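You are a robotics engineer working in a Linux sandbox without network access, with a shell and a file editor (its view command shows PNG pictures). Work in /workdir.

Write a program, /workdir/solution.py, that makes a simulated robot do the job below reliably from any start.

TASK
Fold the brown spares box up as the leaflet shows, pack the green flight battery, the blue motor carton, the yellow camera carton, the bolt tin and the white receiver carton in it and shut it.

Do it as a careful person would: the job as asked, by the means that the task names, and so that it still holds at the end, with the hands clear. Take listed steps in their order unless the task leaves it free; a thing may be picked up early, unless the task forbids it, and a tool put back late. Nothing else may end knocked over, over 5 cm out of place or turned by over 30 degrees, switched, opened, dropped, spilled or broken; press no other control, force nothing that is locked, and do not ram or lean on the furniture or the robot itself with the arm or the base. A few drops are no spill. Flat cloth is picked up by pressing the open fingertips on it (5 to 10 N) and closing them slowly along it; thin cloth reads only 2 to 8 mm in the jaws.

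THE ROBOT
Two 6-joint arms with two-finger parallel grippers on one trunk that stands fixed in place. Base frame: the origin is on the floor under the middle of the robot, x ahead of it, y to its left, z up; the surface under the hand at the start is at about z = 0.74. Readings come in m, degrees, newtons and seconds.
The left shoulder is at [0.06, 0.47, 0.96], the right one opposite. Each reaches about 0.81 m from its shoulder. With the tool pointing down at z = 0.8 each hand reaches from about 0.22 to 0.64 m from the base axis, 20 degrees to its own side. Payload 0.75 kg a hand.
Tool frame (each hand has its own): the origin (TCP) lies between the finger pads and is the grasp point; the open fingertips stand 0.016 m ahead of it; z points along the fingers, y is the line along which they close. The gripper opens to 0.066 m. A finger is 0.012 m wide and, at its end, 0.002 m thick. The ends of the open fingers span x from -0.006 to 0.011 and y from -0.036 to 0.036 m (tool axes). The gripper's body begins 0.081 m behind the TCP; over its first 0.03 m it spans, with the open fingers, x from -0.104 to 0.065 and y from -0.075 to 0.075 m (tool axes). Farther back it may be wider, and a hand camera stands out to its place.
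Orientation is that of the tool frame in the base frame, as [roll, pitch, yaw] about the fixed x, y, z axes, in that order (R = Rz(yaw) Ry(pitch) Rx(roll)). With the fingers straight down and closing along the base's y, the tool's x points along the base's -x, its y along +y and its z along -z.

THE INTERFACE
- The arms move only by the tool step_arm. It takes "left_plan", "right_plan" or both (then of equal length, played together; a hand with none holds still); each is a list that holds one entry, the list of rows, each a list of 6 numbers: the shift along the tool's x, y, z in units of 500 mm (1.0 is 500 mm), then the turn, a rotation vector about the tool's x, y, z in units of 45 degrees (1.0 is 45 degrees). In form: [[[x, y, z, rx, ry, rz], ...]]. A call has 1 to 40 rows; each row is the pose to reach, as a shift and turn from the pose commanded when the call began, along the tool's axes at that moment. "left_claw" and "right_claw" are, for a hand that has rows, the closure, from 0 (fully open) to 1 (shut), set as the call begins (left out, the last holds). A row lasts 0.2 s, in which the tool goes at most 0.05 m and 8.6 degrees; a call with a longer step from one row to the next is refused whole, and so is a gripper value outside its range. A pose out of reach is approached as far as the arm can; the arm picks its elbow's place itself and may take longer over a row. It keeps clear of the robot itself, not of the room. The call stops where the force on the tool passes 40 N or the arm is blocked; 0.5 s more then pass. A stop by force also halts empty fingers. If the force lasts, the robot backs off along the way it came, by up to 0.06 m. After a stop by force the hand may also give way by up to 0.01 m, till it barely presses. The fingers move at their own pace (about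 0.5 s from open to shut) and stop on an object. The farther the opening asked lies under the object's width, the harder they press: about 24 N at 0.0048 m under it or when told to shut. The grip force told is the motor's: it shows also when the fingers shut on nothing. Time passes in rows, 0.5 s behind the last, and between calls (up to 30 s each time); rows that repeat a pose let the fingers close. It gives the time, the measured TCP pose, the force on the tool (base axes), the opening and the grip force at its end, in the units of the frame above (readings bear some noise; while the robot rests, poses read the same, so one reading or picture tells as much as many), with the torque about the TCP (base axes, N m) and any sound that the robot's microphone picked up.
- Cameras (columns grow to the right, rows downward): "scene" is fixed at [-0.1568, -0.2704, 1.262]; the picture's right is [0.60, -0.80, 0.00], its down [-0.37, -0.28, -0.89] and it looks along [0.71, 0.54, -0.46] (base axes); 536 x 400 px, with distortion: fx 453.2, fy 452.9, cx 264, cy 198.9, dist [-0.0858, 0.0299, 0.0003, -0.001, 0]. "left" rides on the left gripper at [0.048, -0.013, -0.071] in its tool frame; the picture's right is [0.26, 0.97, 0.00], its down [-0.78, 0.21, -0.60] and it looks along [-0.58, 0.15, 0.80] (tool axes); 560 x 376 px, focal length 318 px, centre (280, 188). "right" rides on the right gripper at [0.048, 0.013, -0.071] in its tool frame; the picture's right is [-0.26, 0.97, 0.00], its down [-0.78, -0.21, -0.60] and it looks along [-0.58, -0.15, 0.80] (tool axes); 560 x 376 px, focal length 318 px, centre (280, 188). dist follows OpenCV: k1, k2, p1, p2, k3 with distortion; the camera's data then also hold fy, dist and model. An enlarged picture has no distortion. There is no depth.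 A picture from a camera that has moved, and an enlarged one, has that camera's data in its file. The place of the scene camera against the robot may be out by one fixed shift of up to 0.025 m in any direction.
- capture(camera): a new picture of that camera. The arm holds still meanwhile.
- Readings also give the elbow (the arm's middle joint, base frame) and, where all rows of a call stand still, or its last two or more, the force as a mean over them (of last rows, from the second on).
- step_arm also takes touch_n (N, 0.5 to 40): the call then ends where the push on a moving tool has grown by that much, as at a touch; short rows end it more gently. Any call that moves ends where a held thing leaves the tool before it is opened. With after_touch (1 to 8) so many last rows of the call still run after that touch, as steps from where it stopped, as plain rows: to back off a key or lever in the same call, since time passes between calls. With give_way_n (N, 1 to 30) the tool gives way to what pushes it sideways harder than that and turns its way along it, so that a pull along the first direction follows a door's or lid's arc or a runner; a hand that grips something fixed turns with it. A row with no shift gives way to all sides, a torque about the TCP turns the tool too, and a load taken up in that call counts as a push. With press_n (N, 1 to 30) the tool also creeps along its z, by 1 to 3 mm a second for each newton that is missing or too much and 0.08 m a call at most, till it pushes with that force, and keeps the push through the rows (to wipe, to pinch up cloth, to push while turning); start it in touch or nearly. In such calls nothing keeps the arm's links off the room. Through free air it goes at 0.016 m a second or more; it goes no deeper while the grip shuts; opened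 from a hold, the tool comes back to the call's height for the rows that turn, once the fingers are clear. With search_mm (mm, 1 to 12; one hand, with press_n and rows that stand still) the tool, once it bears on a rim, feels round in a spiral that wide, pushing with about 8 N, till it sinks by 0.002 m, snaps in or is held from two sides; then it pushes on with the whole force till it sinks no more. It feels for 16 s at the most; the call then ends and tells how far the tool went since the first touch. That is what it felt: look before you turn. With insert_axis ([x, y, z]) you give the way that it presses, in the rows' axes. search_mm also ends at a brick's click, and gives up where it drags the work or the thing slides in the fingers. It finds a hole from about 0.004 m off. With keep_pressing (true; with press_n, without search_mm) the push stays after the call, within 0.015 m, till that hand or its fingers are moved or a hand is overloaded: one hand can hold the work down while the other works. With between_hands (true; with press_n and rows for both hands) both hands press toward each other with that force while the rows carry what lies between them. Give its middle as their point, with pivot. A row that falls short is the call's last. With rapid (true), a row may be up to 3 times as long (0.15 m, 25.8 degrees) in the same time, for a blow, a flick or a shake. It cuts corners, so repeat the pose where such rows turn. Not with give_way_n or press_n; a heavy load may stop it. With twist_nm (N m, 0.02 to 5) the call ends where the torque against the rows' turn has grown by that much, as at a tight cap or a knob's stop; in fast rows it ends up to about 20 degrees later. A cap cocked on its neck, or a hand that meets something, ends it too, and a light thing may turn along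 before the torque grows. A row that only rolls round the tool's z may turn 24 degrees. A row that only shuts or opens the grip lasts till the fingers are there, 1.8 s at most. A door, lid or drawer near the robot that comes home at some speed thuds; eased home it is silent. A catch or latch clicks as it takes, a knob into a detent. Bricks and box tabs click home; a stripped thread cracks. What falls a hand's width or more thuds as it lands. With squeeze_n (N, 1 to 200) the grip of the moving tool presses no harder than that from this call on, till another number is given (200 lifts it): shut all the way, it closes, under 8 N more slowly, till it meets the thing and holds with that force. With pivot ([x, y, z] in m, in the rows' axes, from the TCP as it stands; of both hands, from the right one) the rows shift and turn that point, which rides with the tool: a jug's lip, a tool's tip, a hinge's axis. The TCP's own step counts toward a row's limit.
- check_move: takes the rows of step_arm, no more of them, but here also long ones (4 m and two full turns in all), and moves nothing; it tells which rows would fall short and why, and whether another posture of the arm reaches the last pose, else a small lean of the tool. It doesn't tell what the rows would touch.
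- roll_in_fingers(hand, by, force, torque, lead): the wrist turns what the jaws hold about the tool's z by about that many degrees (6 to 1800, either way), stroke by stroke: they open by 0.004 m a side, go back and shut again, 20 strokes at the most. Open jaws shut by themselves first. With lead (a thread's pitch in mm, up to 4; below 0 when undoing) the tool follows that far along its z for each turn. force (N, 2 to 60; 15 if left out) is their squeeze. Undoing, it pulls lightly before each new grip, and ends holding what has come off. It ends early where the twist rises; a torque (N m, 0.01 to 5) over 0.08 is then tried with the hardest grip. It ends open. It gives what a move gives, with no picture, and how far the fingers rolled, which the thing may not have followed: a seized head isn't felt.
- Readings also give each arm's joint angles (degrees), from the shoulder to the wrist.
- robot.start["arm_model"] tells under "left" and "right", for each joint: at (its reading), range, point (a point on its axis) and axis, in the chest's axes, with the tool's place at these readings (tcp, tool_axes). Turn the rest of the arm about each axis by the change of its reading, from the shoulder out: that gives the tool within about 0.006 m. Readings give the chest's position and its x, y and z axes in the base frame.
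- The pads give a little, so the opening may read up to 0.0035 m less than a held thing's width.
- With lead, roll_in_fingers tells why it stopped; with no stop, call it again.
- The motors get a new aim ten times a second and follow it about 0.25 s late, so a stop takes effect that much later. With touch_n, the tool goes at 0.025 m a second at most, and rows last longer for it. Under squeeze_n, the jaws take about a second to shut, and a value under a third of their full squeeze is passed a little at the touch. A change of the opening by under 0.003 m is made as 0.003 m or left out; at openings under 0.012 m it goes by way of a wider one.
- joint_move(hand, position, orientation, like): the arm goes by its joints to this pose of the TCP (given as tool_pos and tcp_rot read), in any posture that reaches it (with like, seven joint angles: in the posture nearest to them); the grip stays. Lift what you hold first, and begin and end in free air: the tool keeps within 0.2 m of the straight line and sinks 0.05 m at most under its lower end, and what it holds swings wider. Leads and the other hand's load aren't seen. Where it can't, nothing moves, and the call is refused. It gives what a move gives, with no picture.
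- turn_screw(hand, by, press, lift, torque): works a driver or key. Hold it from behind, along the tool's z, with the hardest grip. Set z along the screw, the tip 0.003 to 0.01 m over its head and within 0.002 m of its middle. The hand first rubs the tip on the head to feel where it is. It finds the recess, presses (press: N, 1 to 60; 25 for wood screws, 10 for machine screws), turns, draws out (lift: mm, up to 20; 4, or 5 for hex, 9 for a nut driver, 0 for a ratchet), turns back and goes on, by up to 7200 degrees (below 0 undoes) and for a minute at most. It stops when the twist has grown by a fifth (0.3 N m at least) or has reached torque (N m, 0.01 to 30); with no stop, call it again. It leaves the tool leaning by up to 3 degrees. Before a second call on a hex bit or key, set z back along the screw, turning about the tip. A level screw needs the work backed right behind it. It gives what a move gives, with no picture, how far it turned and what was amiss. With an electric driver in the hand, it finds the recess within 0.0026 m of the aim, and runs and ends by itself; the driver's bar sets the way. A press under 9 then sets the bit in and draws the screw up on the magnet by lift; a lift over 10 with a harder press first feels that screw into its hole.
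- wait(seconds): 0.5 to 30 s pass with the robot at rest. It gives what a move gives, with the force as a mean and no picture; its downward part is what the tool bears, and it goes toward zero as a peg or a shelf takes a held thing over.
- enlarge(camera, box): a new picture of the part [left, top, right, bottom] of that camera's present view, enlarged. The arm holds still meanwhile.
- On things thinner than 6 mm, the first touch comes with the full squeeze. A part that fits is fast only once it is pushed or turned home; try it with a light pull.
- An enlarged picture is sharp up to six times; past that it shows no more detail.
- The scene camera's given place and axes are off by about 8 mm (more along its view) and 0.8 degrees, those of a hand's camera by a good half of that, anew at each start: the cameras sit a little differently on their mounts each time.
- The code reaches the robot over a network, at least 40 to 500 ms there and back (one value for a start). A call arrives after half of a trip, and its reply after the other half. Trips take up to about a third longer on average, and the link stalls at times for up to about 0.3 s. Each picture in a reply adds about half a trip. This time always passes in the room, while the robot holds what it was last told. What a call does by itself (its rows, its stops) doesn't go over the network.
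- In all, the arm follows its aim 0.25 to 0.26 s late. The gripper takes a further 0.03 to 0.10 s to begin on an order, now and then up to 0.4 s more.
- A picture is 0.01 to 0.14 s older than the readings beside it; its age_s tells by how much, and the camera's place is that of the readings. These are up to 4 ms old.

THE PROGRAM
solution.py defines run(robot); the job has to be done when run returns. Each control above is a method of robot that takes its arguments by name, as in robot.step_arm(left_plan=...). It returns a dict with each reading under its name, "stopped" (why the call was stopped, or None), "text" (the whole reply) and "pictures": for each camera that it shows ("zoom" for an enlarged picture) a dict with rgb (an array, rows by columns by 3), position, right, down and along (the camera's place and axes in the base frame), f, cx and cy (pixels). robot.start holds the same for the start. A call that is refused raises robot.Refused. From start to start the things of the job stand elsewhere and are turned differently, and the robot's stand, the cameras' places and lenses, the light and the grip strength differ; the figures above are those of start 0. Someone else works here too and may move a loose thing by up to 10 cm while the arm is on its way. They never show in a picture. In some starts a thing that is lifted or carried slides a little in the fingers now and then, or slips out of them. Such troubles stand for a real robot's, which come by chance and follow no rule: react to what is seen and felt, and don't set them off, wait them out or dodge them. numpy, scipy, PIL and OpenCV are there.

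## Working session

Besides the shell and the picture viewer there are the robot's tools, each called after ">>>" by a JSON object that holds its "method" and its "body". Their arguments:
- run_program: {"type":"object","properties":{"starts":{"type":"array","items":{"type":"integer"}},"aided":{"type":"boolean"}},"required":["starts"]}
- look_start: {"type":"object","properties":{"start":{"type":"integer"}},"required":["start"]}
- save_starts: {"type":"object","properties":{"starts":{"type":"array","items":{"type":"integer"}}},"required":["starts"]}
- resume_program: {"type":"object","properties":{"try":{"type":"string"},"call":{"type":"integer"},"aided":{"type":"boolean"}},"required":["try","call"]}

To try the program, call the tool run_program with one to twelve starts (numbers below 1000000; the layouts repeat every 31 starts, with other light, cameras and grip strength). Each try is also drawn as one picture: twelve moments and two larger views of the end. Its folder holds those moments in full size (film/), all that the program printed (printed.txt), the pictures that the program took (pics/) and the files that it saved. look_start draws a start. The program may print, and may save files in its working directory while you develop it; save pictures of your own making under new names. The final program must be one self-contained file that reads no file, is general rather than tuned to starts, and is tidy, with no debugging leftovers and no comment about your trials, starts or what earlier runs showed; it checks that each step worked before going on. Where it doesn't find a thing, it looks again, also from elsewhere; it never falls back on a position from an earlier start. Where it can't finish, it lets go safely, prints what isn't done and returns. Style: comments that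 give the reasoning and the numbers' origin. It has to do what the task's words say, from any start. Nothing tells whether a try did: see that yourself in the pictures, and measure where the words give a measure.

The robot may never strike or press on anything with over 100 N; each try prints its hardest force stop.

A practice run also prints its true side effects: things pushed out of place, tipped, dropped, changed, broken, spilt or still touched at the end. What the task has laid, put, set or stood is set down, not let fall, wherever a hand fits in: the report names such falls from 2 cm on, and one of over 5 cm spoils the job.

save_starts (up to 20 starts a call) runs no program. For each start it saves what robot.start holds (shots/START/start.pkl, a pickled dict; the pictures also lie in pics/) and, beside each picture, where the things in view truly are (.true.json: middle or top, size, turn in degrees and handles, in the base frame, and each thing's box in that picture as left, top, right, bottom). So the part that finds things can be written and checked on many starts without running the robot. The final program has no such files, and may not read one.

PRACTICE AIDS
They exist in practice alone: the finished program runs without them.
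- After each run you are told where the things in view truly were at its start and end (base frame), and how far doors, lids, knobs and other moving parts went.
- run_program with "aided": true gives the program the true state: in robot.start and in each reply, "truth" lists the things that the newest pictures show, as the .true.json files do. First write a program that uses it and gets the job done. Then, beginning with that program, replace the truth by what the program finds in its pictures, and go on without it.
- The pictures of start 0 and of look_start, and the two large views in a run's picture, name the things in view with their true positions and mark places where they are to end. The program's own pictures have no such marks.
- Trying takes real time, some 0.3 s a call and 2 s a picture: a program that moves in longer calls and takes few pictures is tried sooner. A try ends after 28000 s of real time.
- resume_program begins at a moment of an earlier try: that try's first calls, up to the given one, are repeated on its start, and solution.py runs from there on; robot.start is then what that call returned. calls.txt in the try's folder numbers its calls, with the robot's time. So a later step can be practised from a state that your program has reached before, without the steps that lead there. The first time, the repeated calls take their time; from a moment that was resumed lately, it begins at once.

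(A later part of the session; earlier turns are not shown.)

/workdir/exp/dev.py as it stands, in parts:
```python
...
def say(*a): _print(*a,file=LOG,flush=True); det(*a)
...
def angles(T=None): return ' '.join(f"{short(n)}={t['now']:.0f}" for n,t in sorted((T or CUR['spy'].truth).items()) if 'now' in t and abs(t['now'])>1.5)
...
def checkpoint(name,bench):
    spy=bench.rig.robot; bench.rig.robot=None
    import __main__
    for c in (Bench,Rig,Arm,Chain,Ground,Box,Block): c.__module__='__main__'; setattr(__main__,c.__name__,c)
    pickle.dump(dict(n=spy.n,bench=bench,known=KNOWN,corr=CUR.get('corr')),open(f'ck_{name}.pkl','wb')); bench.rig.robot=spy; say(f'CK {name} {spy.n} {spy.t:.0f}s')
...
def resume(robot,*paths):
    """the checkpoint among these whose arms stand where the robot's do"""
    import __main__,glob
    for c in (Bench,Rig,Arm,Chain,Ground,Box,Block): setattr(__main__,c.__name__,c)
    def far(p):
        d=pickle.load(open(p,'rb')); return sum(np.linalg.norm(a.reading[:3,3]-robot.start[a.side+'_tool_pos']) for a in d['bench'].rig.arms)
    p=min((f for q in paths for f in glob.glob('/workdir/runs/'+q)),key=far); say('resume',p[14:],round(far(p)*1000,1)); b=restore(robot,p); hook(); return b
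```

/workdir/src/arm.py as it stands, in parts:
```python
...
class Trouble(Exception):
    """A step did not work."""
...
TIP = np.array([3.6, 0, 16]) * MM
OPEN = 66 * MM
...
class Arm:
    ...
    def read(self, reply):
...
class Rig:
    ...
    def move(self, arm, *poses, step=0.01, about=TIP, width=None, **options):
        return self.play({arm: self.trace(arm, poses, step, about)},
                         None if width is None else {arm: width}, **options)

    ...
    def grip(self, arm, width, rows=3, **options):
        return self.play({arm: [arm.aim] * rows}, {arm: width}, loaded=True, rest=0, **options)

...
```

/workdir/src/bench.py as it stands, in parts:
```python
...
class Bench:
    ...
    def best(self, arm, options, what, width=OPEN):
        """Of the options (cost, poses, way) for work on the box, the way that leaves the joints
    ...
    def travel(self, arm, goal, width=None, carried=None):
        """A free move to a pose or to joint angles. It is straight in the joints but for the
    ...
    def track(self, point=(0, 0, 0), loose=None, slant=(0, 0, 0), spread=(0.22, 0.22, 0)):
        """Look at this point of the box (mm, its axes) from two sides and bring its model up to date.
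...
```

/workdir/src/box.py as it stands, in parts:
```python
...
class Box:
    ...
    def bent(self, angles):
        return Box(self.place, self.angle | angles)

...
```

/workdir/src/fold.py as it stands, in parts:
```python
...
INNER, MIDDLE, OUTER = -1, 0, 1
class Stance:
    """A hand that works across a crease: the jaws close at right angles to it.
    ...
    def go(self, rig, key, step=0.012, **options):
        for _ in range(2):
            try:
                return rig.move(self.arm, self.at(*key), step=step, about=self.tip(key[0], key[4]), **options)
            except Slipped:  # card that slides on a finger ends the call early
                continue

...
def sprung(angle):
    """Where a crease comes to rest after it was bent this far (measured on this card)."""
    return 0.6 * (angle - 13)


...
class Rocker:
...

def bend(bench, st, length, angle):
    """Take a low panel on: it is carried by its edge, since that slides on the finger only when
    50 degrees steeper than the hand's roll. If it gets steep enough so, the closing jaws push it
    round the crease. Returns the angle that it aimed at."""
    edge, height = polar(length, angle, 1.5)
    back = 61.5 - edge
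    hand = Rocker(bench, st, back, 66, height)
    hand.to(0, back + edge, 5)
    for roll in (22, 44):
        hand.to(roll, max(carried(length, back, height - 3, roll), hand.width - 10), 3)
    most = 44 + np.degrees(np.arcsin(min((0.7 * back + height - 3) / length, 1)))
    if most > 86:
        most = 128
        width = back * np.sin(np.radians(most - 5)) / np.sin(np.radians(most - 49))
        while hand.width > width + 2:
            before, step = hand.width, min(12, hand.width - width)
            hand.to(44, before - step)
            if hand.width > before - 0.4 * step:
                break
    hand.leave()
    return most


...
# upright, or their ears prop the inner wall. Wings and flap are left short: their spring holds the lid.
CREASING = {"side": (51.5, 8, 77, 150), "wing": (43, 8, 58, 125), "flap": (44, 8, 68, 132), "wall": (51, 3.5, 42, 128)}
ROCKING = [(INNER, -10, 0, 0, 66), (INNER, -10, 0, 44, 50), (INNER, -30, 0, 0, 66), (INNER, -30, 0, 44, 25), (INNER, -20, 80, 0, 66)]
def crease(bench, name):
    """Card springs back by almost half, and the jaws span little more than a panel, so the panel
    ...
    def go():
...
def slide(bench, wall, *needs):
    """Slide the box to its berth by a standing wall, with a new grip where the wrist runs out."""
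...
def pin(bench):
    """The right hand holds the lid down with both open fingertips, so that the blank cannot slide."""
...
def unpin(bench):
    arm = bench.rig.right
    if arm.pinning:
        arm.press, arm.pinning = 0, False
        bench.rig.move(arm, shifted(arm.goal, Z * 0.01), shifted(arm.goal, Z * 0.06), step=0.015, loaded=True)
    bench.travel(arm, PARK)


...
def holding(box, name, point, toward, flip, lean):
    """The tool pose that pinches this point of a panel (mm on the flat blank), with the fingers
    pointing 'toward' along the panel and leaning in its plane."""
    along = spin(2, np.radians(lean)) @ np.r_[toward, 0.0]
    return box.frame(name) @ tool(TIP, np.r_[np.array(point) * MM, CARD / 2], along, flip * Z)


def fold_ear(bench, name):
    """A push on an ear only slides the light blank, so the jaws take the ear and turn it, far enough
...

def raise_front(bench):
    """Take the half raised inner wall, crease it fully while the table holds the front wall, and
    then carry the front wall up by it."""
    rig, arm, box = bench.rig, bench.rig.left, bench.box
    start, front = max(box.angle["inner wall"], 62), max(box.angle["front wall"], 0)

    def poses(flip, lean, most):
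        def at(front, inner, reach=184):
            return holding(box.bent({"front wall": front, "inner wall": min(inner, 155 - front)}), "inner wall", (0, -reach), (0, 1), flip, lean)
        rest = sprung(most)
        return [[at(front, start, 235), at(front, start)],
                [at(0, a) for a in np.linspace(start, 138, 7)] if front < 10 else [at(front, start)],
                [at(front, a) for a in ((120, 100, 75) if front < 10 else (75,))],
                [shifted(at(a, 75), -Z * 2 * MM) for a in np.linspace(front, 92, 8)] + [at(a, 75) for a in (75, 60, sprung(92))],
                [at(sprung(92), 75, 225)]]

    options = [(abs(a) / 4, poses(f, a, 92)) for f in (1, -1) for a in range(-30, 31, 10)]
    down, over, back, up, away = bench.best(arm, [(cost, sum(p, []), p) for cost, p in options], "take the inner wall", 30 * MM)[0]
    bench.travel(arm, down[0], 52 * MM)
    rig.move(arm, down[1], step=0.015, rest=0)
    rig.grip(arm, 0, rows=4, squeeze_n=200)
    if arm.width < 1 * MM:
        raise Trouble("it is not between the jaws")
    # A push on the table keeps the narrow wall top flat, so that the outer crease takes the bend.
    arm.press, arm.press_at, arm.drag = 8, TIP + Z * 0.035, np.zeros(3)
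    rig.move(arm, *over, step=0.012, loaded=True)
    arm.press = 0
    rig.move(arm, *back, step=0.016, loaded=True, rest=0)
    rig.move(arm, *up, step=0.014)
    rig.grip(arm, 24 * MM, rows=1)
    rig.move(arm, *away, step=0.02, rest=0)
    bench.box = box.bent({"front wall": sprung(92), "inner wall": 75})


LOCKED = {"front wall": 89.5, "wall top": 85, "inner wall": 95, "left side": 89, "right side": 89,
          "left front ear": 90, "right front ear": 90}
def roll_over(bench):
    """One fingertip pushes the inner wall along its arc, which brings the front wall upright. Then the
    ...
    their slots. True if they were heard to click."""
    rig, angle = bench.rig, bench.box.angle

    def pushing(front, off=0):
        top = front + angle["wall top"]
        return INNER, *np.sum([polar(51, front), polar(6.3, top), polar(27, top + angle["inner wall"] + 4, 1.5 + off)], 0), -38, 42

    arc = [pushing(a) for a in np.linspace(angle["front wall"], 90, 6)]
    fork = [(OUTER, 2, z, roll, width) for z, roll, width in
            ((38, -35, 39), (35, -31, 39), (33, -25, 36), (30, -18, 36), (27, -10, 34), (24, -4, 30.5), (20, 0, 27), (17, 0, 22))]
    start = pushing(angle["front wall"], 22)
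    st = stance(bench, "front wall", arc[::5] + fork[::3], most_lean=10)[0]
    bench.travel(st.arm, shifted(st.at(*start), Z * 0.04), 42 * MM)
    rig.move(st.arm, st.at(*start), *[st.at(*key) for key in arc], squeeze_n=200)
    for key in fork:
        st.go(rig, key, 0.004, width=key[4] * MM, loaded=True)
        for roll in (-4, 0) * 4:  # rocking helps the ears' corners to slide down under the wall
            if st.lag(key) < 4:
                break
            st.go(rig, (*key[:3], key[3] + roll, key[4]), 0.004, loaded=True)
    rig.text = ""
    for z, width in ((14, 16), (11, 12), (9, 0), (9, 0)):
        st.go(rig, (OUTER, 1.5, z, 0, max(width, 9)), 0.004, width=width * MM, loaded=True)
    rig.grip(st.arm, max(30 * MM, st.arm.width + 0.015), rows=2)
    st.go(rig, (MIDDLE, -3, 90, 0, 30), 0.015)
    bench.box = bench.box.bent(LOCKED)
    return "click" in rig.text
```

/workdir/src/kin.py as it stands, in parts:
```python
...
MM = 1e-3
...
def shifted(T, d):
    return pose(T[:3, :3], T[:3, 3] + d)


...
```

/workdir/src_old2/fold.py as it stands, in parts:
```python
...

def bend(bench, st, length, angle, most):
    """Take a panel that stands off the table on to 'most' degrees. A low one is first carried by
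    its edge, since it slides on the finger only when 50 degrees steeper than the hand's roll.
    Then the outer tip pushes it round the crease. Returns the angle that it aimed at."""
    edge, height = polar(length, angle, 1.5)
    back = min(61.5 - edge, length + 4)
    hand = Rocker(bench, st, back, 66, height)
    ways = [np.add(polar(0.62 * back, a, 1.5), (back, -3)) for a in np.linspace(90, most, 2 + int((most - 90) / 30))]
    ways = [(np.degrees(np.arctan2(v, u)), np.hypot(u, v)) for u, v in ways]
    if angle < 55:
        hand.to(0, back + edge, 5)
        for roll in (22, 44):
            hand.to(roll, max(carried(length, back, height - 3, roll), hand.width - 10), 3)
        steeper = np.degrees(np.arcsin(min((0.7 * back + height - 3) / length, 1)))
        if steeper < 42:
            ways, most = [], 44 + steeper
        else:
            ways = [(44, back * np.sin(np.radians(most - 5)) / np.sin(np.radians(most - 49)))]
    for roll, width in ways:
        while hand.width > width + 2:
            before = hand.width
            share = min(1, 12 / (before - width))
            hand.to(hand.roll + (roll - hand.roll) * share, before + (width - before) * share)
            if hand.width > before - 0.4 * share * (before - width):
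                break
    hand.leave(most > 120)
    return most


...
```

```bash
cd /workdir
cat > sub.py <<'E'
def sub(f,a,b):
    s=open(f).read(); assert s.count(a)==1,(f,a,s.count(a)); open(f,'w').write(s.replace(a,b))
def cut(f,a,b,new):
    s=open(f).read(); i=s.index(a); j=s.index(b,i) if b else len(s); open(f,'w').write(s[:i]+new+s[j:])
E
python3 - <<'E'
from sub import *
F='src/fold.py'
sub(F,"def bend(bench, st, length, angle):","def bend(bench, st, length, angle, limit):")
sub(F,"        most = 128\n","        most = min(limit, 128)\n")
sub(F,"bend(bench, st, length, angle)\n        bench.box","bend(bench, st, length, angle, most)\n        bench.box")
sub(F,'"wall": (51, 3.5, 42, 128)','"wall": (51, 3.5, 31, 88)')
cut(F,"def raise_front","LOCKED =",'''def raise_front(bench):
    """Take the half raised inner wall, bend it square while the table holds the front wall, and then
    carry the front wall up by it. It must not be bent farther: when it is rolled over, its crease goes
    back to where it has been before the wall top's gives, and the tabs would stay above their slots."""
    rig, arm, box = bench.rig, bench.rig.left, bench.box
    front, inner = max(box.angle["front wall"], 0), box.angle["inner wall"]
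    start, rest = max(inner, 62 - front), sprung(92)

    def poses(flip, lean):
        def at(front, inner, reach=184):
            return holding(box.bent({"front wall": front, "inner wall": inner}), "inner wall", (0, -reach), (0, 1), flip, lean)
        return [[at(front, start, 235), at(front, start)],
                [at(front, a) for a in np.linspace(start, 92 if front < 10 else start, 4)],
                [shifted(at(a, 63), -Z * 2 * MM) for a in np.linspace(front, 92, 8)] + [at(a, rest + 8) for a in (75, 60, rest)],
                [at(rest, rest + 8, 225)]]

    options = [(abs(a) / 4, poses(f, a)) for f in (1, -1) for a in range(-30, 31, 10)]
    down, over, up, away = bench.best(arm, [(cost, sum(p, []), p) for cost, p in options], "take the inner wall", 30 * MM)[0]
    bench.travel(arm, down[0], OPEN)
    rig.move(arm, down[1], step=0.015, rest=0)
    rig.grip(arm, 0, rows=4, squeeze_n=200)
    if arm.width < 1 * MM:
        raise Trouble("it is not between the jaws")
    # A push on the table keeps the narrow wall top flat, so that the outer crease takes the bend.
    arm.press, arm.press_at, arm.drag = 6, TIP + Z * 0.035, np.zeros(3)
    rig.move(arm, *over, step=0.012, loaded=True)
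    arm.press = 0
    rig.move(arm, *up, step=0.014, loaded=True)
    rig.grip(arm, 30 * MM, rows=1)
    rig.move(arm, *away, step=0.02, rest=0)
    bench.box = box.bent({"front wall": rest, "inner wall": rest})


''')
sub(F,"""    fork = [(OUTER, 2, z, roll, width) for z, roll, width in
            ((38, -35, 39),""","""    fork = [(OUTER, 2, z, roll, width) for z, roll, width in
            ((43, -38, 39), (38, -35, 39),""")
sub(F,"""    rig.grip(st.arm, max(30 * MM, st.arm.width + 0.015), rows=2)
""","""    rig.grip(st.arm, 16 * MM, rows=2)
    rig.grip(st.arm, 30 * MM if "click" in rig.text else OPEN, rows=2)
""")
E
cat > exp/e45.py <<'E'
from dev import *
@guarded
def run(robot):
    bench=resume(robot,'073_*/ck_s2.pkl')
    for n in ('left front ear','right front ear'): fold_ear(bench,n)
    checkpoint('e',bench)
    crease(bench,'inner wall'); checkpoint('i',bench)
    pin(bench); raise_front(bench); bench.track((0,-70,0),{'front wall':(0,100),'inner wall':(30,110)}); checkpoint('u',bench)
    ok=roll_over(bench); say(ok,angles()); bench.track((0,-70,0),{'front wall':(30,100)});  checkpoint('f',bench)
    if not ok: return
    for n in ('left back ear','right back ear'): fold_ear(bench,n)
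    unpin(bench); checkpoint('b',bench)
    for n in ('right lid wing','left lid wing','lid flap'):
        slide(bench,'front wall',.42,[(-60,-140),(60,-140),(-155,245),(155,245),(0,385)],n); crease(bench,n)
    checkpoint('w',bench)
E
./b exp/e45.py
```

```text
(no output)
```

>>> {"method": "resume_program", "body": {"try": "073_start24", "call": 209, "aided": true}}

```text
start 24: the program ran to its end; ended at 655 s after 133 calls; force stops 0; side effects: spares box lid is still touched; spares box flap is still touched; picture: runs/075_start24/film.png
truly, at the start (base frame, m): brown spares box middle [0.415, 0.201, 0.741], turned 169.0 degrees; green flight battery middle [0.404, -0.264, 0.76], turned 88.0 degrees; brown spares box inside top [0.415, 0.199, 0.743], turned 169.0 degrees; blue motor carton middle [0.533, -0.286, 0.759], turned 89.0 degrees; yellow camera carton middle [0.471, -0.231, 0.759], turned 80.0 degrees; bolt tin middle [0.346, -0.213, 0.756], turned 85.0 degrees; white receiver carton middle [0.297, -0.273, 0.756], turned 79.0 degrees; picking board middle [0.419, -0.253, 0.743], turned 85.0 degrees; brown spares box lid flap middle [0.353, -0.13, 0.741], turned to 0.0 degrees (shut 90.0, open 0.0); brown spares box back wall middle [0.393, 0.085, 0.741], turned to -0.0 degrees (shut 90.0, open 0.0); brown spares box right back ear middle [0.274, 0.108, 0.741], turned to 0.0 degrees (shut 90.0, open 0.0); brown spares box left lid wing middle [0.482, -0.048, 0.741], turned to 0.0 degrees (shut 90.0, open 0.0); brown spares box lid middle [0.373, -0.025, 0.741], turned to 0.0 degrees (shut 90.0, open 0.0); brown spares box right side middle [0.295, 0.223, 0.741], turned to 0.0 degrees (shut 90.0, open 0.0); brown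 spares box right lid wing middle [0.262, -0.007, 0.741], turned to 0.0 degrees (shut 90.0, open 0.0); brown spares box left back ear middle [0.513, 0.064, 0.741], turned to 0.0 degrees (shut 90.0, open 0.0)
truly, at the end (base frame, m): brown spares box middle [0.408, 0.241, 0.741], turned 180.0 degrees; green flight battery middle [0.404, -0.264, 0.76], turned 88.0 degrees; brown spares box inside top [0.408, 0.239, 0.743], turned 180.0 degrees; blue motor carton middle [0.533, -0.286, 0.759], turned 89.0 degrees; yellow camera carton middle [0.471, -0.231, 0.759], turned 80.0 degrees; bolt tin middle [0.346, -0.213, 0.756], turned 85.0 degrees; white receiver carton middle [0.297, -0.273, 0.756], turned 79.0 degrees; brown spares box lid flap middle [0.407, -0.096, 0.741], turned to -0.0 degrees (shut 90.0, open 0.0); brown spares box lid middle [0.407, 0.012, 0.742], turned to -0.1 degrees (shut 90.0, open 0.0); brown spares box left lid wing middle [0.519, 0.008, 0.742], turned to 0.2 degrees (shut 90.0, open 0.0); brown spares box right lid wing middle [0.295, 0.009, 0.742], turned to 0.3 degrees (shut 90.0, open 0.0); picking board middle [0.419, -0.253, 0.743], turned 85.0 degrees; brown spares box inner wall middle [0.408, 0.343, 0.799], turned to 73.6 degrees (shut 90.0, open 0.0); brown spares box right side middle [0.308, 0.241, 0.767], turned to 82.2 degrees (shut 90.0, open 0.0); brown spares box right front ear middle [0.337, 0.334, 0.771], turned to 81.3 degrees (shut 90.0, open 0.0); brown spares box wall top middle [0.408, 0.365, 0.785], turned to 28.2 degrees (shut 90.0, open 0.0)
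truly, parts that move: brown spares box lid flap turns from 90 (shut) to 0 (open) degrees: 0 at the start, -0.1 to 8.8 on the way, -0 at the end; brown spares box back wall turns from 90 (shut) to 0 (open) degrees: -0 at the start, -0.3 to 0.8 on the way, -0 at the end; brown spares box right back ear turns from 90 (shut) to 0 (open) degrees: 0 at the start, -17.1 to 0.1 on the way, -6 at the end; brown spares box left lid wing turns from 90 (shut) to 0 (open) degrees: 0 at the start, 0 to 0.2 on the way, 0.2 at the end; brown spares box lid turns from 90 (shut) to 0 (open) degrees: 0 at the start, -0.1 to 6 on the way, -0.1 at the end; brown spares box right side turns from 90 (shut) to 0 (open) degrees: 0 at the start, -0.1 to 145.3 on the way, 82.2 at the end; brown spares box right lid wing turns from 90 (shut) to 0 (open) degrees: 0 at the start, 0 to 0.4 on the way, 0.3 at the end; brown spares box left back ear turns from 90 (shut) to 0 (open) degrees: 0 at the start, -19.6 to 0.3 on the way, -7.7 at the end
```

```bash
cd /workdir; W=130 ./lg 075 24 1 70;  ./dt 075 24 '^ +(29[0-9]|3[0-2][0-9]) '
```

```text
resume 073_start24/ck_s2.pkl 0.2
 218 417s fit 0.79*6 e -1,0,-0.5 @405,243,180 LS 83/83? LFE -7/-8
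 229 447s fit 0.98 e 0,-1,-0.6 @405,245,180 LS 84/83? LFE 82/80
 233 453s fit 0.90 e 0,1,-0.7 @405,242,179 RS 83/81 RFE -6/-6
 244 486s fit 0.99 e 1,1,-0.7 @403,243,179 RS 84/82 RFE 77/80
CK e 244 486s
 248 493s fit 0.95 e 2,-0,-0.5 @402,244,180
 269 528s fit 1.02 e 0,-1,-0.5 @405,244,180 IW 16/15?
 283 550s fit 0.97 e 0,-1,-0.6 @405,244,180 IW 28/26?
 297 573s fit 0.97 e 0,-1,-0.6 @405,244,180 IW 36/34?
CK i 297 573s
 308 598s fit 0.98 e 1,-0,-0.6 @404,245,180 FW 37/41? IW 47/39
CK u 308 598s
False FW=89 IW=117 LFE=90 LS=88 L=6 LF=9 RFE=90 RS=88 WT=38
 342 654s fit 0.90 e 1,-9,-0.8 @405,254,179 FW 60/52?
CK f 342 654s
 290 562s l to<bend [0.1 -168.2 35.9] [0.7 -133.4 2.6] w=48.1 g=0 F=[9. -9. 23.] | IW=72 LFE=80 RFE=80 WT=9 @407,239,1,-180
 291 563s l to<leave [-0.2 -169.5 37.5] [0.5 -133.7 2.6] w=50.0 g=0 F=[6. -3. 11.] | IW=69 LFE=80 RFE=80 WT=10 @407,239,1,-180
 292 564s l to<leave [-0.3 -176.6 44.4] [0.5 -133.8 2.5] w=59.9 g=0 F=[-5. 8. 6.] | IW=34 LFE=80 RFE=80 WT=2 @407,239,2,-180
 293 566s l leave [0.5 -163.1 99.9] [1. -119.3 57.4] w=61.1 g=0 F=[-2. 2. -6.] | IW=34 LFE=80 RFE=80 @407,239,2,180
 297 573s fit 0.97 e 0,-1,-0.6 @405,244,180 IW 36/34?
 298 576s l swing<travel [1.2 -216.9 59.5] [1.8 -158.8 90.6] w=65.9 g=0 F=[-2. -0. 4.] | IW=34 LFE=80 RFE=80 @407,239,2,-180
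 299 578s l raise_front [0.9 -194.9 15.9] [1.6 -136.9 47.1] w=65.9 g=0 F=[-3. -1. 4.] | IW=34 LFE=80 RFE=80 @407,239,2,-180
 300 580s l grip<raise_front [1.9 -165.6 29.9] [1.9 -164. 30.8] w=1.9 g=25 F=[-0. -0. 3.] | FW=4 IW=50 LFE=80 RFE=80 WT=6 @407,239,2,-180
 301 582s l raise_front [1.1 -149.4 31.9] [1.1 -147.5 31.8] w=1.9 g=25 F=[8. -3. 3.] | IW=80 LFE=80 RFE=80 WT=10 @406,240,2,-180
 302 588s l raise_front [0.4 -122.6 78.] [0.4 -120.7 77.5] w=1.9 g=26 F=[-11. 5. -4.] | FW=49 IW=49 LFE=80 RFE=80 WT=4 @407,240,3,-180
 303 590s l grip<raise_front [0.5 -136.4 81.] [0.9 -107.1 74.4] w=30.0 g=0 F=[-7. 3. -5.] | FW=46 IW=41 LFE=80 RFE=80 @407,240,2,-180
 308 598s fit 0.98 e 1,-0,-0.6 @404,245,180 FW 37/41? IW 47/39
 309 601s l swing<travel [1.6 -194.2 74.8] [1.8 -161.2 100.6] w=41.8 g=0 F=[-2. -1. 4.] | FW=41 IW=39 LFE=80 RFE=80 @407,240,2,-180
 310 606s l roll_over [1.3 -105.9 51.2] [1.4 -72.9 76.8] w=41.8 g=0 F=[-0. -1. 5.] | FW=88 IW=47 LFE=89 LS=79 RFE=89 WT=4 @407,240,2,-180
 311 607s l go [1.4 -95.2 44.1] [1.5 -64.5 68.] w=38.9 g=0 F=[3. -4. 6.] | FW=91 IW=61 LFE=91 LS=79 RFE=91 RS=78 WT=7 @407,240,1,-180
 312 608s l go [1. -93.7 40.] [1.1 -61.9 62.4] w=38.9 g=0 F=[7. -3. 3.] | FW=91 IW=71 LFE=93 LS=78 RFE=93 RS=78 WT=9 @407,240,1,-180
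 313 610s l go [-1.3 -92.5 39.2] [-0.8 -59.2 59.3] w=38.9 g=0 F=[2. -2. -2.] | FW=91 IW=77 LFE=94 LS=78 RFE=93 RS=78 WT=10 @407,240,1,-180
 314 611s l go [-1.4 -92.5 41.1] [-0.9 -59.7 56.7] w=36.3 g=1 F=[4. -3. 3.] | FW=91 IW=82 LFE=93 LS=79 RFE=93 RS=78 WT=10 @407,240,1,-180
 315 612s l go [-2. -92.4 38.1] [-1.6 -59.8 56.4] w=37.4 g=4 F=[-2. 1. 7.] | FW=91 IW=83 LFE=93 LS=79 RFE=93 RS=79 WT=10 @407,240,1,-180
 316 614s l go [-3. -93.3 41.8] [-2.3 -59.3 53.1] w=35.9 g=1 F=[4. -3. 7.] | FW=91 IW=89 LFE=93 LS=80 RFE=93 RS=80 WT=10 @407,240,1,-180
 317 616s l go [-3.5 -92.5 36.8] [-3.3 -58.6 50.7] w=36.6 g=1 F=[-0. 1. 11.] | FW=91 IW=94 LFE=92 LS=80 RFE=92 RS=80 WT=10 @407,240,1,-180
 318 618s l go [-3.5 -93.3 38.2] [-3.4 -59.2 49.5] w=35.9 g=0 F=[-0. -2. 1.] | FW=91 IW=97 LFE=91 LS=80 RFE=91 RS=80 WT=10 @407,240,1,-180
 319 619s l go [-2.3 -93.1 35.2] [-2.3 -59.6 49.1] w=36.3 g=1 F=[-4. 2. 6.] | FW=89 IW=99 LFE=90 LS=80 RFE=90 RS=80 WT=9 @407,240,1,-180
 320 621s l go [-2.9 -92.2 37.3] [-2.7 -59.1 43.6] w=33.7 g=1 F=[1. -0. 4.] | FW=91 IW=103 LFE=91 LS=82 RFE=91 RS=82 WT=13 @407,240,1,-180
 321 622s r play<move [28.7 315.8 2.] [-20.2 359.9 1.8] w=65.9 g=0 F=[-8. -9. 16.] | FW=91 IW=104 LFE=91 LS=82 RFE=91 RS=82 WT=13 @407,240,1,-180
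 322 624s l go [-3.2 -92.5 33.8] [-2.9 -59.4 40.1] w=33.7 g=1 F=[-1. -1. 16.] | FW=91 IW=108 LFE=91 LS=82 RFE=91 RS=82 WT=14 @407,240,1,-180
 323 625s l go [-3. -93.2 31.8] [-2.7 -60.3 40.4] w=34.0 g=2 F=[-10. 3. -1.] | FW=90 IW=110 LFE=90 LS=83 RFE=90 RS=83 WT=12 @407,240,1,-180
 324 627s l go [-3.7 -92.3 32.4] [-3.4 -61. 35.] w=31.4 g=2 F=[1. 1. 3.] | FW=90 IW=114 LFE=91 LS=84 RFE=91 RS=84 WT=17 @407,240,1,-180
 325 628s r play<move [28.7 315.7 2.1] [-20.3 359.9 1.9] w=65.9 g=0 F=[-5. -6. 15.] | FW=90 IW=114 LFE=91 LS=84 RFE=91 RS=84 WT=16 @407,240,1,-180
 326 630s l go [-3.5 -92.4 29.4] [-3.5 -61.4 31.9] w=31.1 g=2 F=[1. 0. 13.] | FW=90 IW=117 LFE=91 LS=84 RFE=91 RS=84 WT=18 @407,240,1,-180
 327 631s l go [-2.9 -92.7 26.9] [-2.8 -64.6 27.] w=28.1 g=4 F=[6. -2. 14.] | FW=90 IW=119 LFE=90 LS=85 RFE=90 RS=85 WT=25 @407,240,1,-180
 328 633s l go [-2.6 -92.4 24.3] [-2.4 -64.7 26.5] w=27.8 g=6 F=[-8. 4. -4.] | FW=90 IW=120 LFE=90 LS=86 RFE=90 RS=86 WT=24 @407,240,2,-180
 329 634s l go [-3.5 -92.5 23.] [-3.3 -69.9 23.2] w=22.6 g=4 F=[7. -3. 12.] | FW=90 IW=125 LFE=90 LS=86 RFE=90 RS=86 WT=29 @406,240,1,-180
```

```bash
cd /workdir; ./dt 075 24 '^ +(33[0-9]) '; ./dt 075 24 '^ +(25[7-9]|26[0-3]|27[4-8]) '; grep -l click runs/*/log.txt; for r in 050 051 052 053; do echo $r; grep -h "WT=" runs/${r}_start6/log.txt | tail -4 | cut -c1-200; done
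```

```text
 330 636s l go [-3.4 -92.4 21.4] [-3.2 -69.9 23.1] w=22.6 g=2 F=[-7. 4. -0.] | FW=90 IW=124 LFE=90 LS=87 RFE=90 RS=87 WT=30 @406,240,1,-180
 331 638s l go [-3.6 -92.2 19.7] [-3.4 -74.8 19.8] w=17.4 g=6 F=[10. -4. 13.] | FW=90 IW=124 LFE=90 LS=87 RFE=90 RS=87 WT=40 @406,240,1,-180
 332 639s l go [-4. -92.4 16.] [-3.8 -79.1 16.2] w=13.3 g=6 F=[-2. 2. 12.] | FW=90 IW=123 LFE=90 LS=87 RFE=90 RS=87 WT=49 @406,240,1,-180
 333 641s l go [-3.8 -92.1 13.9] [-3.7 -84. 14.] w=8.1 g=20 F=[-2. 3. 13.] | FW=90 IW=121 LFE=90 LS=88 RFE=90 RS=88 WT=58 @406,240,2,-180
 334 642s l go [-3.8 -92.1 13.8] [-3.7 -84. 13.9] w=8.1 g=20 F=[-3. 3. 14.] | FW=90 IW=120 LFE=90 LS=88 RFE=90 RS=88 WT=59 @406,240,2,-180
 335 643s l grip<roll_over [-1.4 -96.7 9.6] [-1.3 -80.1 9.7] w=16.6 g=2 F=[1. 3. 5.] | FW=90 IW=121 LFE=90 LS=88 RFE=90 RS=88 WT=54 @406,240,2,-180
 336 644s l grip<roll_over [0.3 -123.2 8.] [0.9 -57.3 8.1] w=65.9 g=1 F=[-0. 2. 3.] | FW=87 IW=102 LFE=89 LS=88 RFE=89 RS=88 WT=38 @406,240,2,-180
 337 646s l go [0.4 -126.1 87.4] [1. -60.2 87.8] w=65.9 g=0 F=[-1. 4. -9.] | FW=89 IW=117 LFE=90 LS=88 L=6 LF=9 RFE=90 RS=88 WT=38 @405,232,68,-180
 257 508s l bear<__init__ [1.8 -207.6 -2.] [2.6 -146.2 0.8] w=61.4 g=0 F=[1. -1. 10.] | LFE=80 RFE=80 @406,239,2,-180
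 258 509s l bear<__init__ [1.7 -208.1 -2.4] [2.5 -146.4 0.4] w=61.8 g=0 F=[0. 1. 24.] | LFE=80 RFE=80 @406,239,2,-180
 259 510s l to<peel [2.1 -198.1 -1.9] [2.5 -146.4 0.6] w=51.8 g=9 F=[8. -6. 29.] | LFE=80 RFE=80 @406,239,2,-180
 260 512s l to<peel [2. -198. 1.7] [2.4 -146.2 0.5] w=51.8 g=9 F=[7. -6. 25.] | IW=4 LFE=80 RFE=80 @406,239,2,-180
 261 514s l to<peel [2.3 -193.8 19.3] [2.8 -145.7 1.9] w=51.1 g=9 F=[13. -8. 26.] | IW=15 LFE=80 RFE=80 WT=9 @407,239,1,-180
 262 517s l to<peel [1.9 -181.7 35.6] [2.3 -144.7 2.6] w=49.6 g=8 F=[12. -9. 29.] | IW=40 LFE=80 RFE=80 WT=8 @407,239,2,-180
 263 518s l to<leave [1.5 -183.3 37.8] [2.1 -144.9 3.1] w=51.8 g=0 F=[-3. 6. 5.] | IW=15 LFE=80 RFE=80 @407,239,2,-180
 274 536s l to<bend [1.7 -196.2 0.6] [2.4 -138.5 0.6] w=57.7 g=1 F=[5. -6. 27.] | IW=15 LFE=80 RFE=80 @407,239,1,-180
 275 538s l to<bend [0.9 -189.6 22.3] [1.5 -137.6 1.8] w=55.9 g=0 F=[10. -7. 24.] | IW=31 LFE=80 RFE=80 WT=10 @407,239,1,-180
 276 540s l to<bend [0.7 -173.9 38.3] [1.3 -136.7 2.8] w=51.4 g=0 F=[10. -9. 24.] | IW=57 LFE=80 RFE=80 WT=12 @407,239,1,-180
 277 540s l to<leave [0.6 -173.9 38.7] [1.1 -136.6 2.8] w=51.8 g=0 F=[6. 2. 19.] | IW=57 LFE=80 RFE=80 WT=12 @407,239,1,-180
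 278 541s l to<leave [0.3 -181.2 45.7] [1. -136.8 2.7] w=61.8 g=0 F=[-4. 8. 8.] | IW=26 LFE=80 RFE=80 @407,239,2,-180
runs/054_start6/log.txt
050
[269 452s]    z 18 w=18.3 F=[10. -3.  3.] tip=[ -5.9 -83.7  28.1]: FW=90 IW=59 LFE=90 LS=90 RFE=90 RS=90 WT=98 box 426,350,1 172.0
[271 454s]    squeezed w=17.5 F=[ 3. -1. -0.] tip=[ -6.  -83.9  28.2]: FW=90 IW=60 LFE=90 LS=90 RFE=90 RS=90 WT=98 box 426,350,1 172.0
[273 455s]    open w=30.0 F=[-1. -1.  2.] tip=[ -5.6 -84.   28.6]: FW=90 IW=50 LFE=90 LS=90 RFE=90 RS=90 WT=97 box 426,350,1 172.0
[275 457s] rolled: FW=50 IW=31 LFE=82 RFE=81 WT=68 box 426,350,2 172.0
051
[264 444s]    x -2 w=48.4 F=[10.  8. -2.] tip=[ -1.8 -76.5  54.3]: FW=86 IW=10 LFE=101 LS=78 RFE=101 RS=78 WT=61 box 426,350,1 172.0
[265 446s]    z 28 w=39.4 F=[7. 3. 2.] tip=[ -3.1 -75.1  46.3]: FW=92 IW=14 LFE=111 LS=84 RFE=111 RS=84 WT=68 box 426,350,1 172.0
[266 448s]    z 20 w=34.7 F=[ 0.  4. 15.] tip=[ -3.3 -76.7  42. ]: FW=91 IW=18 LFE=108 LS=90 RFE=108 RS=90 WT=79 box 426,350,1 172.0
[267 451s]    z 14 w=30.4 F=[-7.  4. 34.] tip=[ -4.3 -77.3  42.6]: FW=91 IW=27 LFE=105 LS=92 RFE=105 RS=92 WT=81 box 429,349,1 172.0
052
[274 459s]    squeezed w=21.8 F=[-2. -5. -7.] tip=[ -1.1 -81.6  15.7]: FW=89 IW=64 LFE=90 LS=90 RFE=90 RS=90 WT=96 box 427,350,3 172.0
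[275 460s]    open w=21.8 F=[-0. -4. -6.] tip=[ -1.4 -81.3  15.6]: FW=89 IW=65 LFE=90 LS=90 RFE=90 RS=90 WT=95 box 427,350,3 172.0
[277 461s]    open w=30.4 F=[-6. -4. -4.] tip=[ -1.5 -82.6  16.6]: FW=89 IW=59 LFE=90 LS=90 RFE=90 RS=90 WT=96 box 427,350,2 172.0
[279 464s] rolled: FW=51 IW=35 LFE=82 RFE=81 WT=68 box 427,350,1 172.0
053
[274 463s]    z 10 r -10 in [-18.4  16.3] out [ 2.  12.7] g 20.8 w=20.7 F=[-14.  -5.  12.] tip=[  0.5 -82.9  16. ]: FW=89 IW=66 LFE=90 LS=90 RFE=90 RS=90 WT=95 box 428,350,3 172.0 t1
[275 466s]    z 11 r 2 in [-18.3  16.3] out [ 2.4 16.8] g 20.8 w=20.7 F=[ 6. -3.  6.] tip=[  0.5 -82.9  18. ]: FW=89 IW=66 LFE=90 LS=90 RFE=90 RS=90 WT=94 box 428,350,1 172.0
[277 467s]    open w=30.8 F=[ 6. -4.  0.] tip=[ -0.4 -83.7  17.8]: FW=89 IW=59 LFE=90 LS=90 RFE=90 RS=90 WT=96 box 428,350,1 172.0
[279 469s] rolled: FW=51 IW=37 LFE=82 RFE=81 WT=68 box 428,350,2 172.0
```

```bash
cd /workdir; python3 - <<'E'
from sub import *
F='src/fold.py'
cut(F,"    for z, width in ((14, 16)","    bench.box = bench.box.bent(LOCKED)","""    for z, width in ((14, 16), (12, 11)):
        st.go(rig, (OUTER, 1.5, z, 0, width), 0.004, width=width * MM, loaded=True)
    return st
""")
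E
cat > exp/e46.py <<'E'
from dev import *
@guarded
def run(robot):
    bench=resume(robot,'075_*/ck_u.pkl'); rig=bench.rig
    st=roll_over(bench); arm=st.arm
    import __main__; Stance.__module__='__main__'; __main__.Stance=Stance; bench.st=st; checkpoint('r',bench)
    for sq,pr in ((5,12),(9,20),(13,26)):
        arm.press=0; st.go(rig,(OUTER,1.5,28,0,12),0.006,width=12*MM,loaded=True,squeeze_n=200)
        rig.grip(arm,0,rows=4,squeeze_n=sq)
        arm.press,arm.press_at,arm.drag=pr,TIP,np.zeros(3)
        for z in (28,20,12):
            try: st.go(rig,(OUTER,1.5,z,0,9),0.004,loaded=True)
            except Stopped: break
        if 'click' in rig.text: break
    arm.press=0; rig.grip(arm,14*MM,squeeze_n=200); rig.grip(arm,30*MM)
E
./b exp/e46.py
```

```text
(no output)
```

>>> {"method": "resume_program", "body": {"try": "075_start24", "call": 308, "aided": true}}

```text
start 24: the program ran to its end; ended at 667 s after 43 calls; force stops 0; side effects: spares box inner is still touched; spares box lid is still touched; spares box flap is still touched; picture: runs/076_start24/film.png
truly, at the start (base frame, m): brown spares box middle [0.415, 0.201, 0.741], turned 169.0 degrees; green flight battery middle [0.404, -0.264, 0.76], turned 88.0 degrees; brown spares box inside top [0.415, 0.199, 0.743], turned 169.0 degrees; blue motor carton middle [0.533, -0.286, 0.759], turned 89.0 degrees; yellow camera carton middle [0.471, -0.231, 0.759], turned 80.0 degrees; bolt tin middle [0.346, -0.213, 0.756], turned 85.0 degrees; white receiver carton middle [0.297, -0.273, 0.756], turned 79.0 degrees; picking board middle [0.419, -0.253, 0.743], turned 85.0 degrees; brown spares box lid flap middle [0.353, -0.13, 0.741], turned to 0.0 degrees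 (shut 90.0, open 0.0); brown spares box back wall middle [0.393, 0.085, 0.741], turned to -0.0 degrees (shut 90.0, open 0.0); brown spares box right back ear middle [0.274, 0.108, 0.741], turned to 0.0 degrees (shut 90.0, open 0.0); brown spares box left lid wing middle [0.482, -0.048, 0.741], turned to 0.0 degrees (shut 90.0, open 0.0); brown spares box lid middle [0.373, -0.025, 0.741], turned to 0.0 degrees (shut 90.0, open 0.0); brown spares box right side middle [0.295, 0.223, 0.741], turned to 0.0 degrees (shut 90.0, open 0.0); brown spares box right lid wing middle [0.262, -0.007, 0.741], turned to 0.0 degrees (shut 90.0, open 0.0); brown spares box left back ear middle [0.513, 0.064, 0.741], turned to 0.0 degrees (shut 90.0, open 0.0)
truly, at the end (base frame, m): brown spares box middle [0.39, 0.244, 0.742], turned -177.0 degrees; green flight battery middle [0.404, -0.264, 0.76], turned 88.0 degrees; brown spares box inside top [0.39, 0.242, 0.743], turned -177.0 degrees; blue motor carton middle [0.533, -0.286, 0.759], turned 89.0 degrees; yellow camera carton middle [0.471, -0.231, 0.759], turned 80.0 degrees; bolt tin middle [0.346, -0.213, 0.756], turned 85.0 degrees; white receiver carton middle [0.297, -0.273, 0.756], turned 79.0 degrees; brown spares box lid flap middle [0.405, -0.092, 0.741], turned to -0.1 degrees (shut 90.0, open 0.0); brown spares box front wall middle [0.386, 0.336, 0.767], turned to 89.5 degrees (shut 90.0, open 0.0); brown spares box inner wall middle [0.387, 0.324, 0.773], turned to 113.9 degrees (shut 90.0, open 0.0); brown spares box wall top middle [0.386, 0.333, 0.795], turned to 50.9 degrees (shut 90.0, open 0.0); brown spares box left front ear middle [0.455, 0.335, 0.768], turned to 89.6 degrees (shut 90.0, open 0.0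); brown spares box right front ear middle [0.318, 0.329, 0.768], turned to 89.6 degrees (shut 90.0, open 0.0); brown spares box lid middle [0.401, 0.015, 0.741], turned to -0.0 degrees (shut 90.0, open 0.0); brown spares box left side middle [0.488, 0.248, 0.767], turned to 87.8 degrees (shut 90.0, open 0.0); brown spares box right side middle [0.293, 0.24, 0.767], turned to 87.8 degrees (shut 90.0, open 0.0)
truly, parts that move: brown spares box lid flap turns from 90 (shut) to 0 (open) degrees: 0 at the start, -0.1 to 1.8 on the way, -0.1 at the end; brown spares box back wall turns from 90 (shut) to 0 (open) degrees: -0 at the start, -0 to -0 on the way, -0 at the end; brown spares box right back ear turns from 90 (shut) to 0 (open) degrees: 0 at the start, -6 to 0 on the way, -6 at the end; brown spares box left lid wing turns from 90 (shut) to 0 (open) degrees: 0 at the start, 0 to 0.2 on the way, 0.2 at the end; brown spares box lid turns from 90 (shut) to 0 (open) degrees: 0 at the start, 0 to 3 on the way, -0 at the end; brown spares box right side turns from 90 (shut) to 0 (open) degrees: 0 at the start, 0 to 88 on the way, 87.8 at the end; brown spares box right lid wing turns from 90 (shut) to 0 (open) degrees: 0 at the start, 0 to 0.4 on the way, 0.4 at the end; brown spares box left back ear turns from 90 (shut) to 0 (open) degrees: 0 at the start, -7.7 to 0 on the way, -7.7 at the end
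```

```bash
cd /workdir; W=130 ./lg 076 24 1 70;  ./dt 076 24 '^ +(3[3-6][0-9]) '
```

```text
resume 075_start24/ck_u.pkl 0.4
CK r 334 643s
 330 636s r play<move [27.5 315.8 2.1] [-21.5 359.8 1.8] w=65.9 g=0 F=[4. 5. 16.] | FW=90 IW=124 LFE=90 LS=87 RFE=90 RS=87 WT=30 @406,240,2,-180
 331 639s l go [-1.7 -92.6 18.7] [-1.5 -70. 18.8] w=22.6 g=2 F=[3. -0. 0.] | FW=90 IW=124 LFE=90 LS=87 RFE=90 RS=87 WT=33 @406,240,1,-180
 332 640s r play<move [28.2 315.6 2.] [-20.8 359.6 1.7] w=65.9 g=0 F=[-6. -5. 18.] | FW=90 IW=124 LFE=90 LS=87 RFE=90 RS=87 WT=33 @407,240,2,-180
 333 641s l go [-1.2 -92.4 17.] [-0.9 -75. 17.1] w=17.4 g=8 F=[-3. 4. 9.] | FW=90 IW=124 LFE=90 LS=87 RFE=90 RS=87 WT=40 @407,240,1,-180
 334 643s l go [-0.9 -92.6 15.4] [-0.7 -80.8 15.4] w=11.8 g=5 F=[-2. 3. 10.] | FW=90 IW=122 LFE=90 LS=88 RFE=90 RS=88 WT=52 @407,240,1,-180
 335 644s l go [-0.3 -92.1 26.4] [-0.1 -79.2 26.4] w=12.9 g=5 F=[-1. 3. -9.] | FW=90 IW=122 LFE=90 LS=88 RFE=90 RS=88 WT=50 @405,240,10,-180
 336 646s l grip<run [-0.5 -92.1 26.8] [-0.4 -79.2 26.8] w=12.9 g=5 F=[-2. 3. -8.] | FW=90 IW=122 LFE=90 LS=88 RFE=90 RS=88 WT=51 @405,240,10,-180
 337 647s l go [-2. -92. 24.8] [-1.7 -79.8 24.8] w=12.2 g=3 F=[-5. 7. 0.] | FW=90 IW=122 LFE=90 LS=88 RFE=90 RS=88 WT=52 @402,241,9,-179
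 338 648s l go [-0.5 -93.3 13.8] [-0.2 -82.9 13.7] w=10.4 g=5 F=[-1. 3. 9.] | FW=90 IW=121 LFE=90 LS=88 RFE=90 RS=88 WT=56 @400,241,2,-179
 339 650s l go [-1.5 -93.2 5.8] [-1.2 -83.6 5.7] w=9.6 g=4 F=[-1. 3. 9.] | FW=90 IW=120 LFE=90 LS=88 RFE=90 RS=88 WT=58 @400,241,2,-179
 340 651s l go [-4.2 -92.3 26.5] [-3.8 -80.5 26.5] w=11.8 g=4 F=[2. 1. -8.] | FW=90 IW=121 LFE=90 LS=88 L=2 RFE=90 RS=88 WT=55 @402,241,15,-179
 341 653s l grip<run [-3.6 -91.9 27.3] [-3.3 -82.7 27.3] w=9.2 g=9 F=[-5. 2. -1.] | FW=90 IW=120 LFE=90 LS=88 L=2 LF=2 RFE=90 RS=88 WT=59 @403,241,16,-179
 342 654s l go [-4.8 -92.3 22.5] [-4.4 -83.4 22.4] w=8.9 g=8 F=[-3. 7. 3.] | FW=90 IW=120 LFE=90 LS=88 LF=2 RFE=90 RS=88 WT=60 @397,242,14,-178
 343 656s l go [-3.5 -92.8 6.2] [-3.2 -83.9 6.1] w=8.9 g=8 F=[-2. 5. 6.] | FW=90 IW=120 LFE=90 LS=88 RFE=90 RS=88 WT=60 @393,243,2,-178
 344 657s l go [-4.1 -92.6 1.8] [-3.7 -83.7 1.7] w=8.9 g=8 F=[6. 1. 18.] | FW=90 IW=119 LFE=90 LS=88 RFE=90 RS=88 WT=60 @393,243,2,-178
 345 658s l go [-6.3 -92.5 27.4] [-5.9 -79.6 27.4] w=12.9 g=2 F=[1. -1. -8.] | FW=90 IW=119 LFE=90 LS=88 L=3 RFE=90 RS=88 WT=56 @399,242,17,-179
 346 660s l grip<run [-7.2 -92.1 28.6] [-7. -82.9 28.6] w=9.2 g=14 F=[1. -2. -8.] | FW=90 IW=120 LFE=90 LS=88 L=3 LF=2 RFE=90 RS=88 WT=59 @399,242,18,-179
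 347 661s l go [-6.7 -93.1 18.3] [-6.3 -84.2 18.2] w=8.9 g=13 F=[-3. 6. 3.] | FW=90 IW=120 LFE=90 LS=88 LF=2 RFE=90 RS=88 WT=60 @392,243,13,-178
 348 663s l go [-6.5 -92.8 3.6] [-5.9 -83.9 3.4] w=8.9 g=13 F=[-2. 6. 10.] | FW=90 IW=119 LFE=90 LS=88 RFE=90 RS=88 WT=60 @389,244,2,-177
 349 664s l go [-7. -92.9 1.9] [-6.5 -84. 1.7] w=8.9 g=13 F=[5. 0. 22.] | FW=90 IW=119 LFE=90 LS=88 RFE=90 RS=88 WT=60 @389,244,2,-177
 350 666s l grip<run [-10.9 -95. 3.] [-10. -81. 2.8] w=14.1 g=1 F=[5. 0. -1.] | FW=90 IW=118 LFE=90 LS=88 RFE=90 RS=88 WT=58 @390,244,2,-177
 351 667s l grip<run [-13.8 -102.2 3.2] [-11.9 -71.9 2.9] w=30.3 g=0 F=[-2. 2. -2.] | FW=90 IW=114 LFE=90 LS=88 RFE=90 RS=88 WT=51 @390,244,2,-177
```

```bash
cd /workdir; for r in 041 042 043 044 045 046 047; do echo "== $r"; cat runs/${r}_start6/log.txt runs/${r}_start6/detail.txt 2>/dev/null | grep -E "WT=|IW=" | sed 's/  */ /g' | awk '{s=""; for(i=1;i<=NF;i++) if($i ~ /^(FW|IW|WT|g)=/) s=s" "$i; if(s!=p) printf "%s |", s; p=s}' | cut -c1-900; echo; done
```

```text
== 041
 IW=12 WT=2 | IW=32 WT=3 | IW=72 WT=3 |

== 042

== 043
 IW=73 WT=3 | FW=61 IW=90 WT=7 | FW=35 IW=71 WT=4 | FW=28 IW=71 WT=3 | FW=43 IW=93 WT=5 | FW=52 IW=98 WT=6 | FW=63 IW=97 WT=6 | FW=62 IW=97 WT=7 | FW=46 IW=99 WT=7 | FW=25 IW=107 WT=9 | FW=29 IW=109 WT=8 | FW=32 IW=90 | FW=29 IW=92 WT=4 | FW=32 IW=72 WT=3 |

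== 044
 FW=29 IW=71 WT=3 | FW=39 IW=71 WT=3 | FW=42 IW=71 WT=3 | FW=40 IW=71 WT=3 | FW=35 IW=71 WT=3 | FW=34 IW=71 WT=3 | FW=63 IW=71 WT=3 | FW=70 IW=73 WT=3 | FW=72 IW=72 WT=3 | FW=67 IW=66 WT=3 | FW=48 IW=69 WT=3 |

== 045
 IW=73 WT=4 | FW=88 IW=64 WT=4 | FW=49 IW=73 WT=4 | FW=43 IW=72 WT=4 | FW=56 IW=82 WT=4 | FW=65 IW=85 WT=4 | FW=71 IW=85 WT=5 | FW=84 IW=76 WT=3 | FW=96 IW=74 WT=3 | FW=96 IW=75 WT=6 |

== 046

== 047
 IW=9 WT=4 | IW=20 WT=6 | IW=27 WT=7 | IW=27 WT=6 | IW=29 WT=6 |
```

```bash
cd /workdir; for r in 047 048 049 050 051; do echo "== $r $(ls -d runs/${r}_*)"; cat runs/${r}_start6/log.txt runs/${r}_start6/detail.txt 2>/dev/null | grep -E "WT=|IW=" | sed 's/  */ /g' | awk '{s=""; for(i=1;i<=NF;i++) if($i ~ /^(FW|IW|WT|g)=/) s=s" "$i; if(s!=p) printf "%s |", s; p=s}' | cut -c1-900; echo; done; sed -n '/^def run/,$p' runs/048_start6/solution.py | cut -c1-200 | head -30
```

```text
== 047 runs/047_start6
 IW=9 WT=4 | IW=20 WT=6 | IW=27 WT=7 | IW=27 WT=6 | IW=29 WT=6 |

== 048 runs/048_start6
 IW=4 WT=8 | IW=7 WT=18 | FW=-2 IW=9 WT=29 | IW=8 WT=44 | IW=10 WT=67 | IW=11 WT=67 | FW=86 IW=8 WT=64 | FW=46 IW=10 WT=71 | FW=42 IW=10 WT=68 | FW=51 IW=10 WT=72 | FW=56 IW=10 WT=79 | FW=65 IW=11 WT=73 | FW=82 IW=10 WT=60 | FW=87 IW=14 WT=69 | FW=86 IW=14 WT=85 | FW=82 IW=14 WT=91 |

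== 049 runs/049_start6
 FW=81 IW=14 WT=92 |

== 050 runs/050_start6
 FW=58 IW=10 WT=78 | FW=86 IW=10 WT=62 | FW=92 IW=14 WT=67 | FW=91 IW=18 WT=79 | FW=90 IW=45 WT=98 | FW=90 IW=59 WT=98 | FW=90 IW=60 WT=98 | FW=90 IW=50 WT=97 | FW=50 IW=31 WT=68 |

== 051 runs/051_start6
 FW=59 IW=10 WT=78 | FW=86 IW=10 WT=61 | FW=92 IW=14 WT=68 | FW=91 IW=18 WT=79 | FW=91 IW=27 WT=81 |

def run(robot):
    rig,x=restore(robot,'/workdir/runs/047_start6/ck_e.pkl'); CUR['corr']=x['corr']; rig.scene=x['scene']; L,R=rig.arms
    crease_it(rig,'inner wall',54,55,135); checkpoint('i',rig,**x)
    rig.call('capture',camera='scene'); pin(rig,R,apply(box_true(rig).place,[0,.335,.002])); rig.call('capture',camera='scene'); rig.look(L)
    raise_front(rig,L,box_true(rig)); report(rig,'raised',pic=True); checkpoint('u',rig,**x)
    roll_over(rig,L,box_true(rig)); report(rig,'rolled',pic=True); checkpoint('f',rig,**x); snap(rig,'end',box_true(rig).place[:3,3]+[0,.09,.03],45)
```

```bash
cd /workdir; cat > exp/e46.py <<'E'
from dev import *
@guarded
def run(robot):
    bench=resume(robot,'075_*/ck_u.pkl'); rig=bench.rig
    st=roll_over(bench); arm=st.arm
    for top in (12,18):
        arm.press=0; st.go(rig,(OUTER,1.5,10,-5,12),0.006,width=12*MM,loaded=True,squeeze_n=200)
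        arm.press,arm.press_at,arm.drag=8,TIP,np.zeros(3)
        st.go(rig,(OUTER,1.5,10,-5,9),0.006,width=0,loaded=True,rest=2)
        for roll in np.linspace(0,top,4):
            try: st.go(rig,(OUTER,1.5,10,roll,max(arm.width/MM,9)),0.004,loaded=True)
            except Stopped: break
        if 'click' in rig.text: break
    arm.press=0; rig.grip(arm,14*MM,squeeze_n=200); rig.grip(arm,30*MM)
E
./b exp/e46.py
```

```text
(no output)
```

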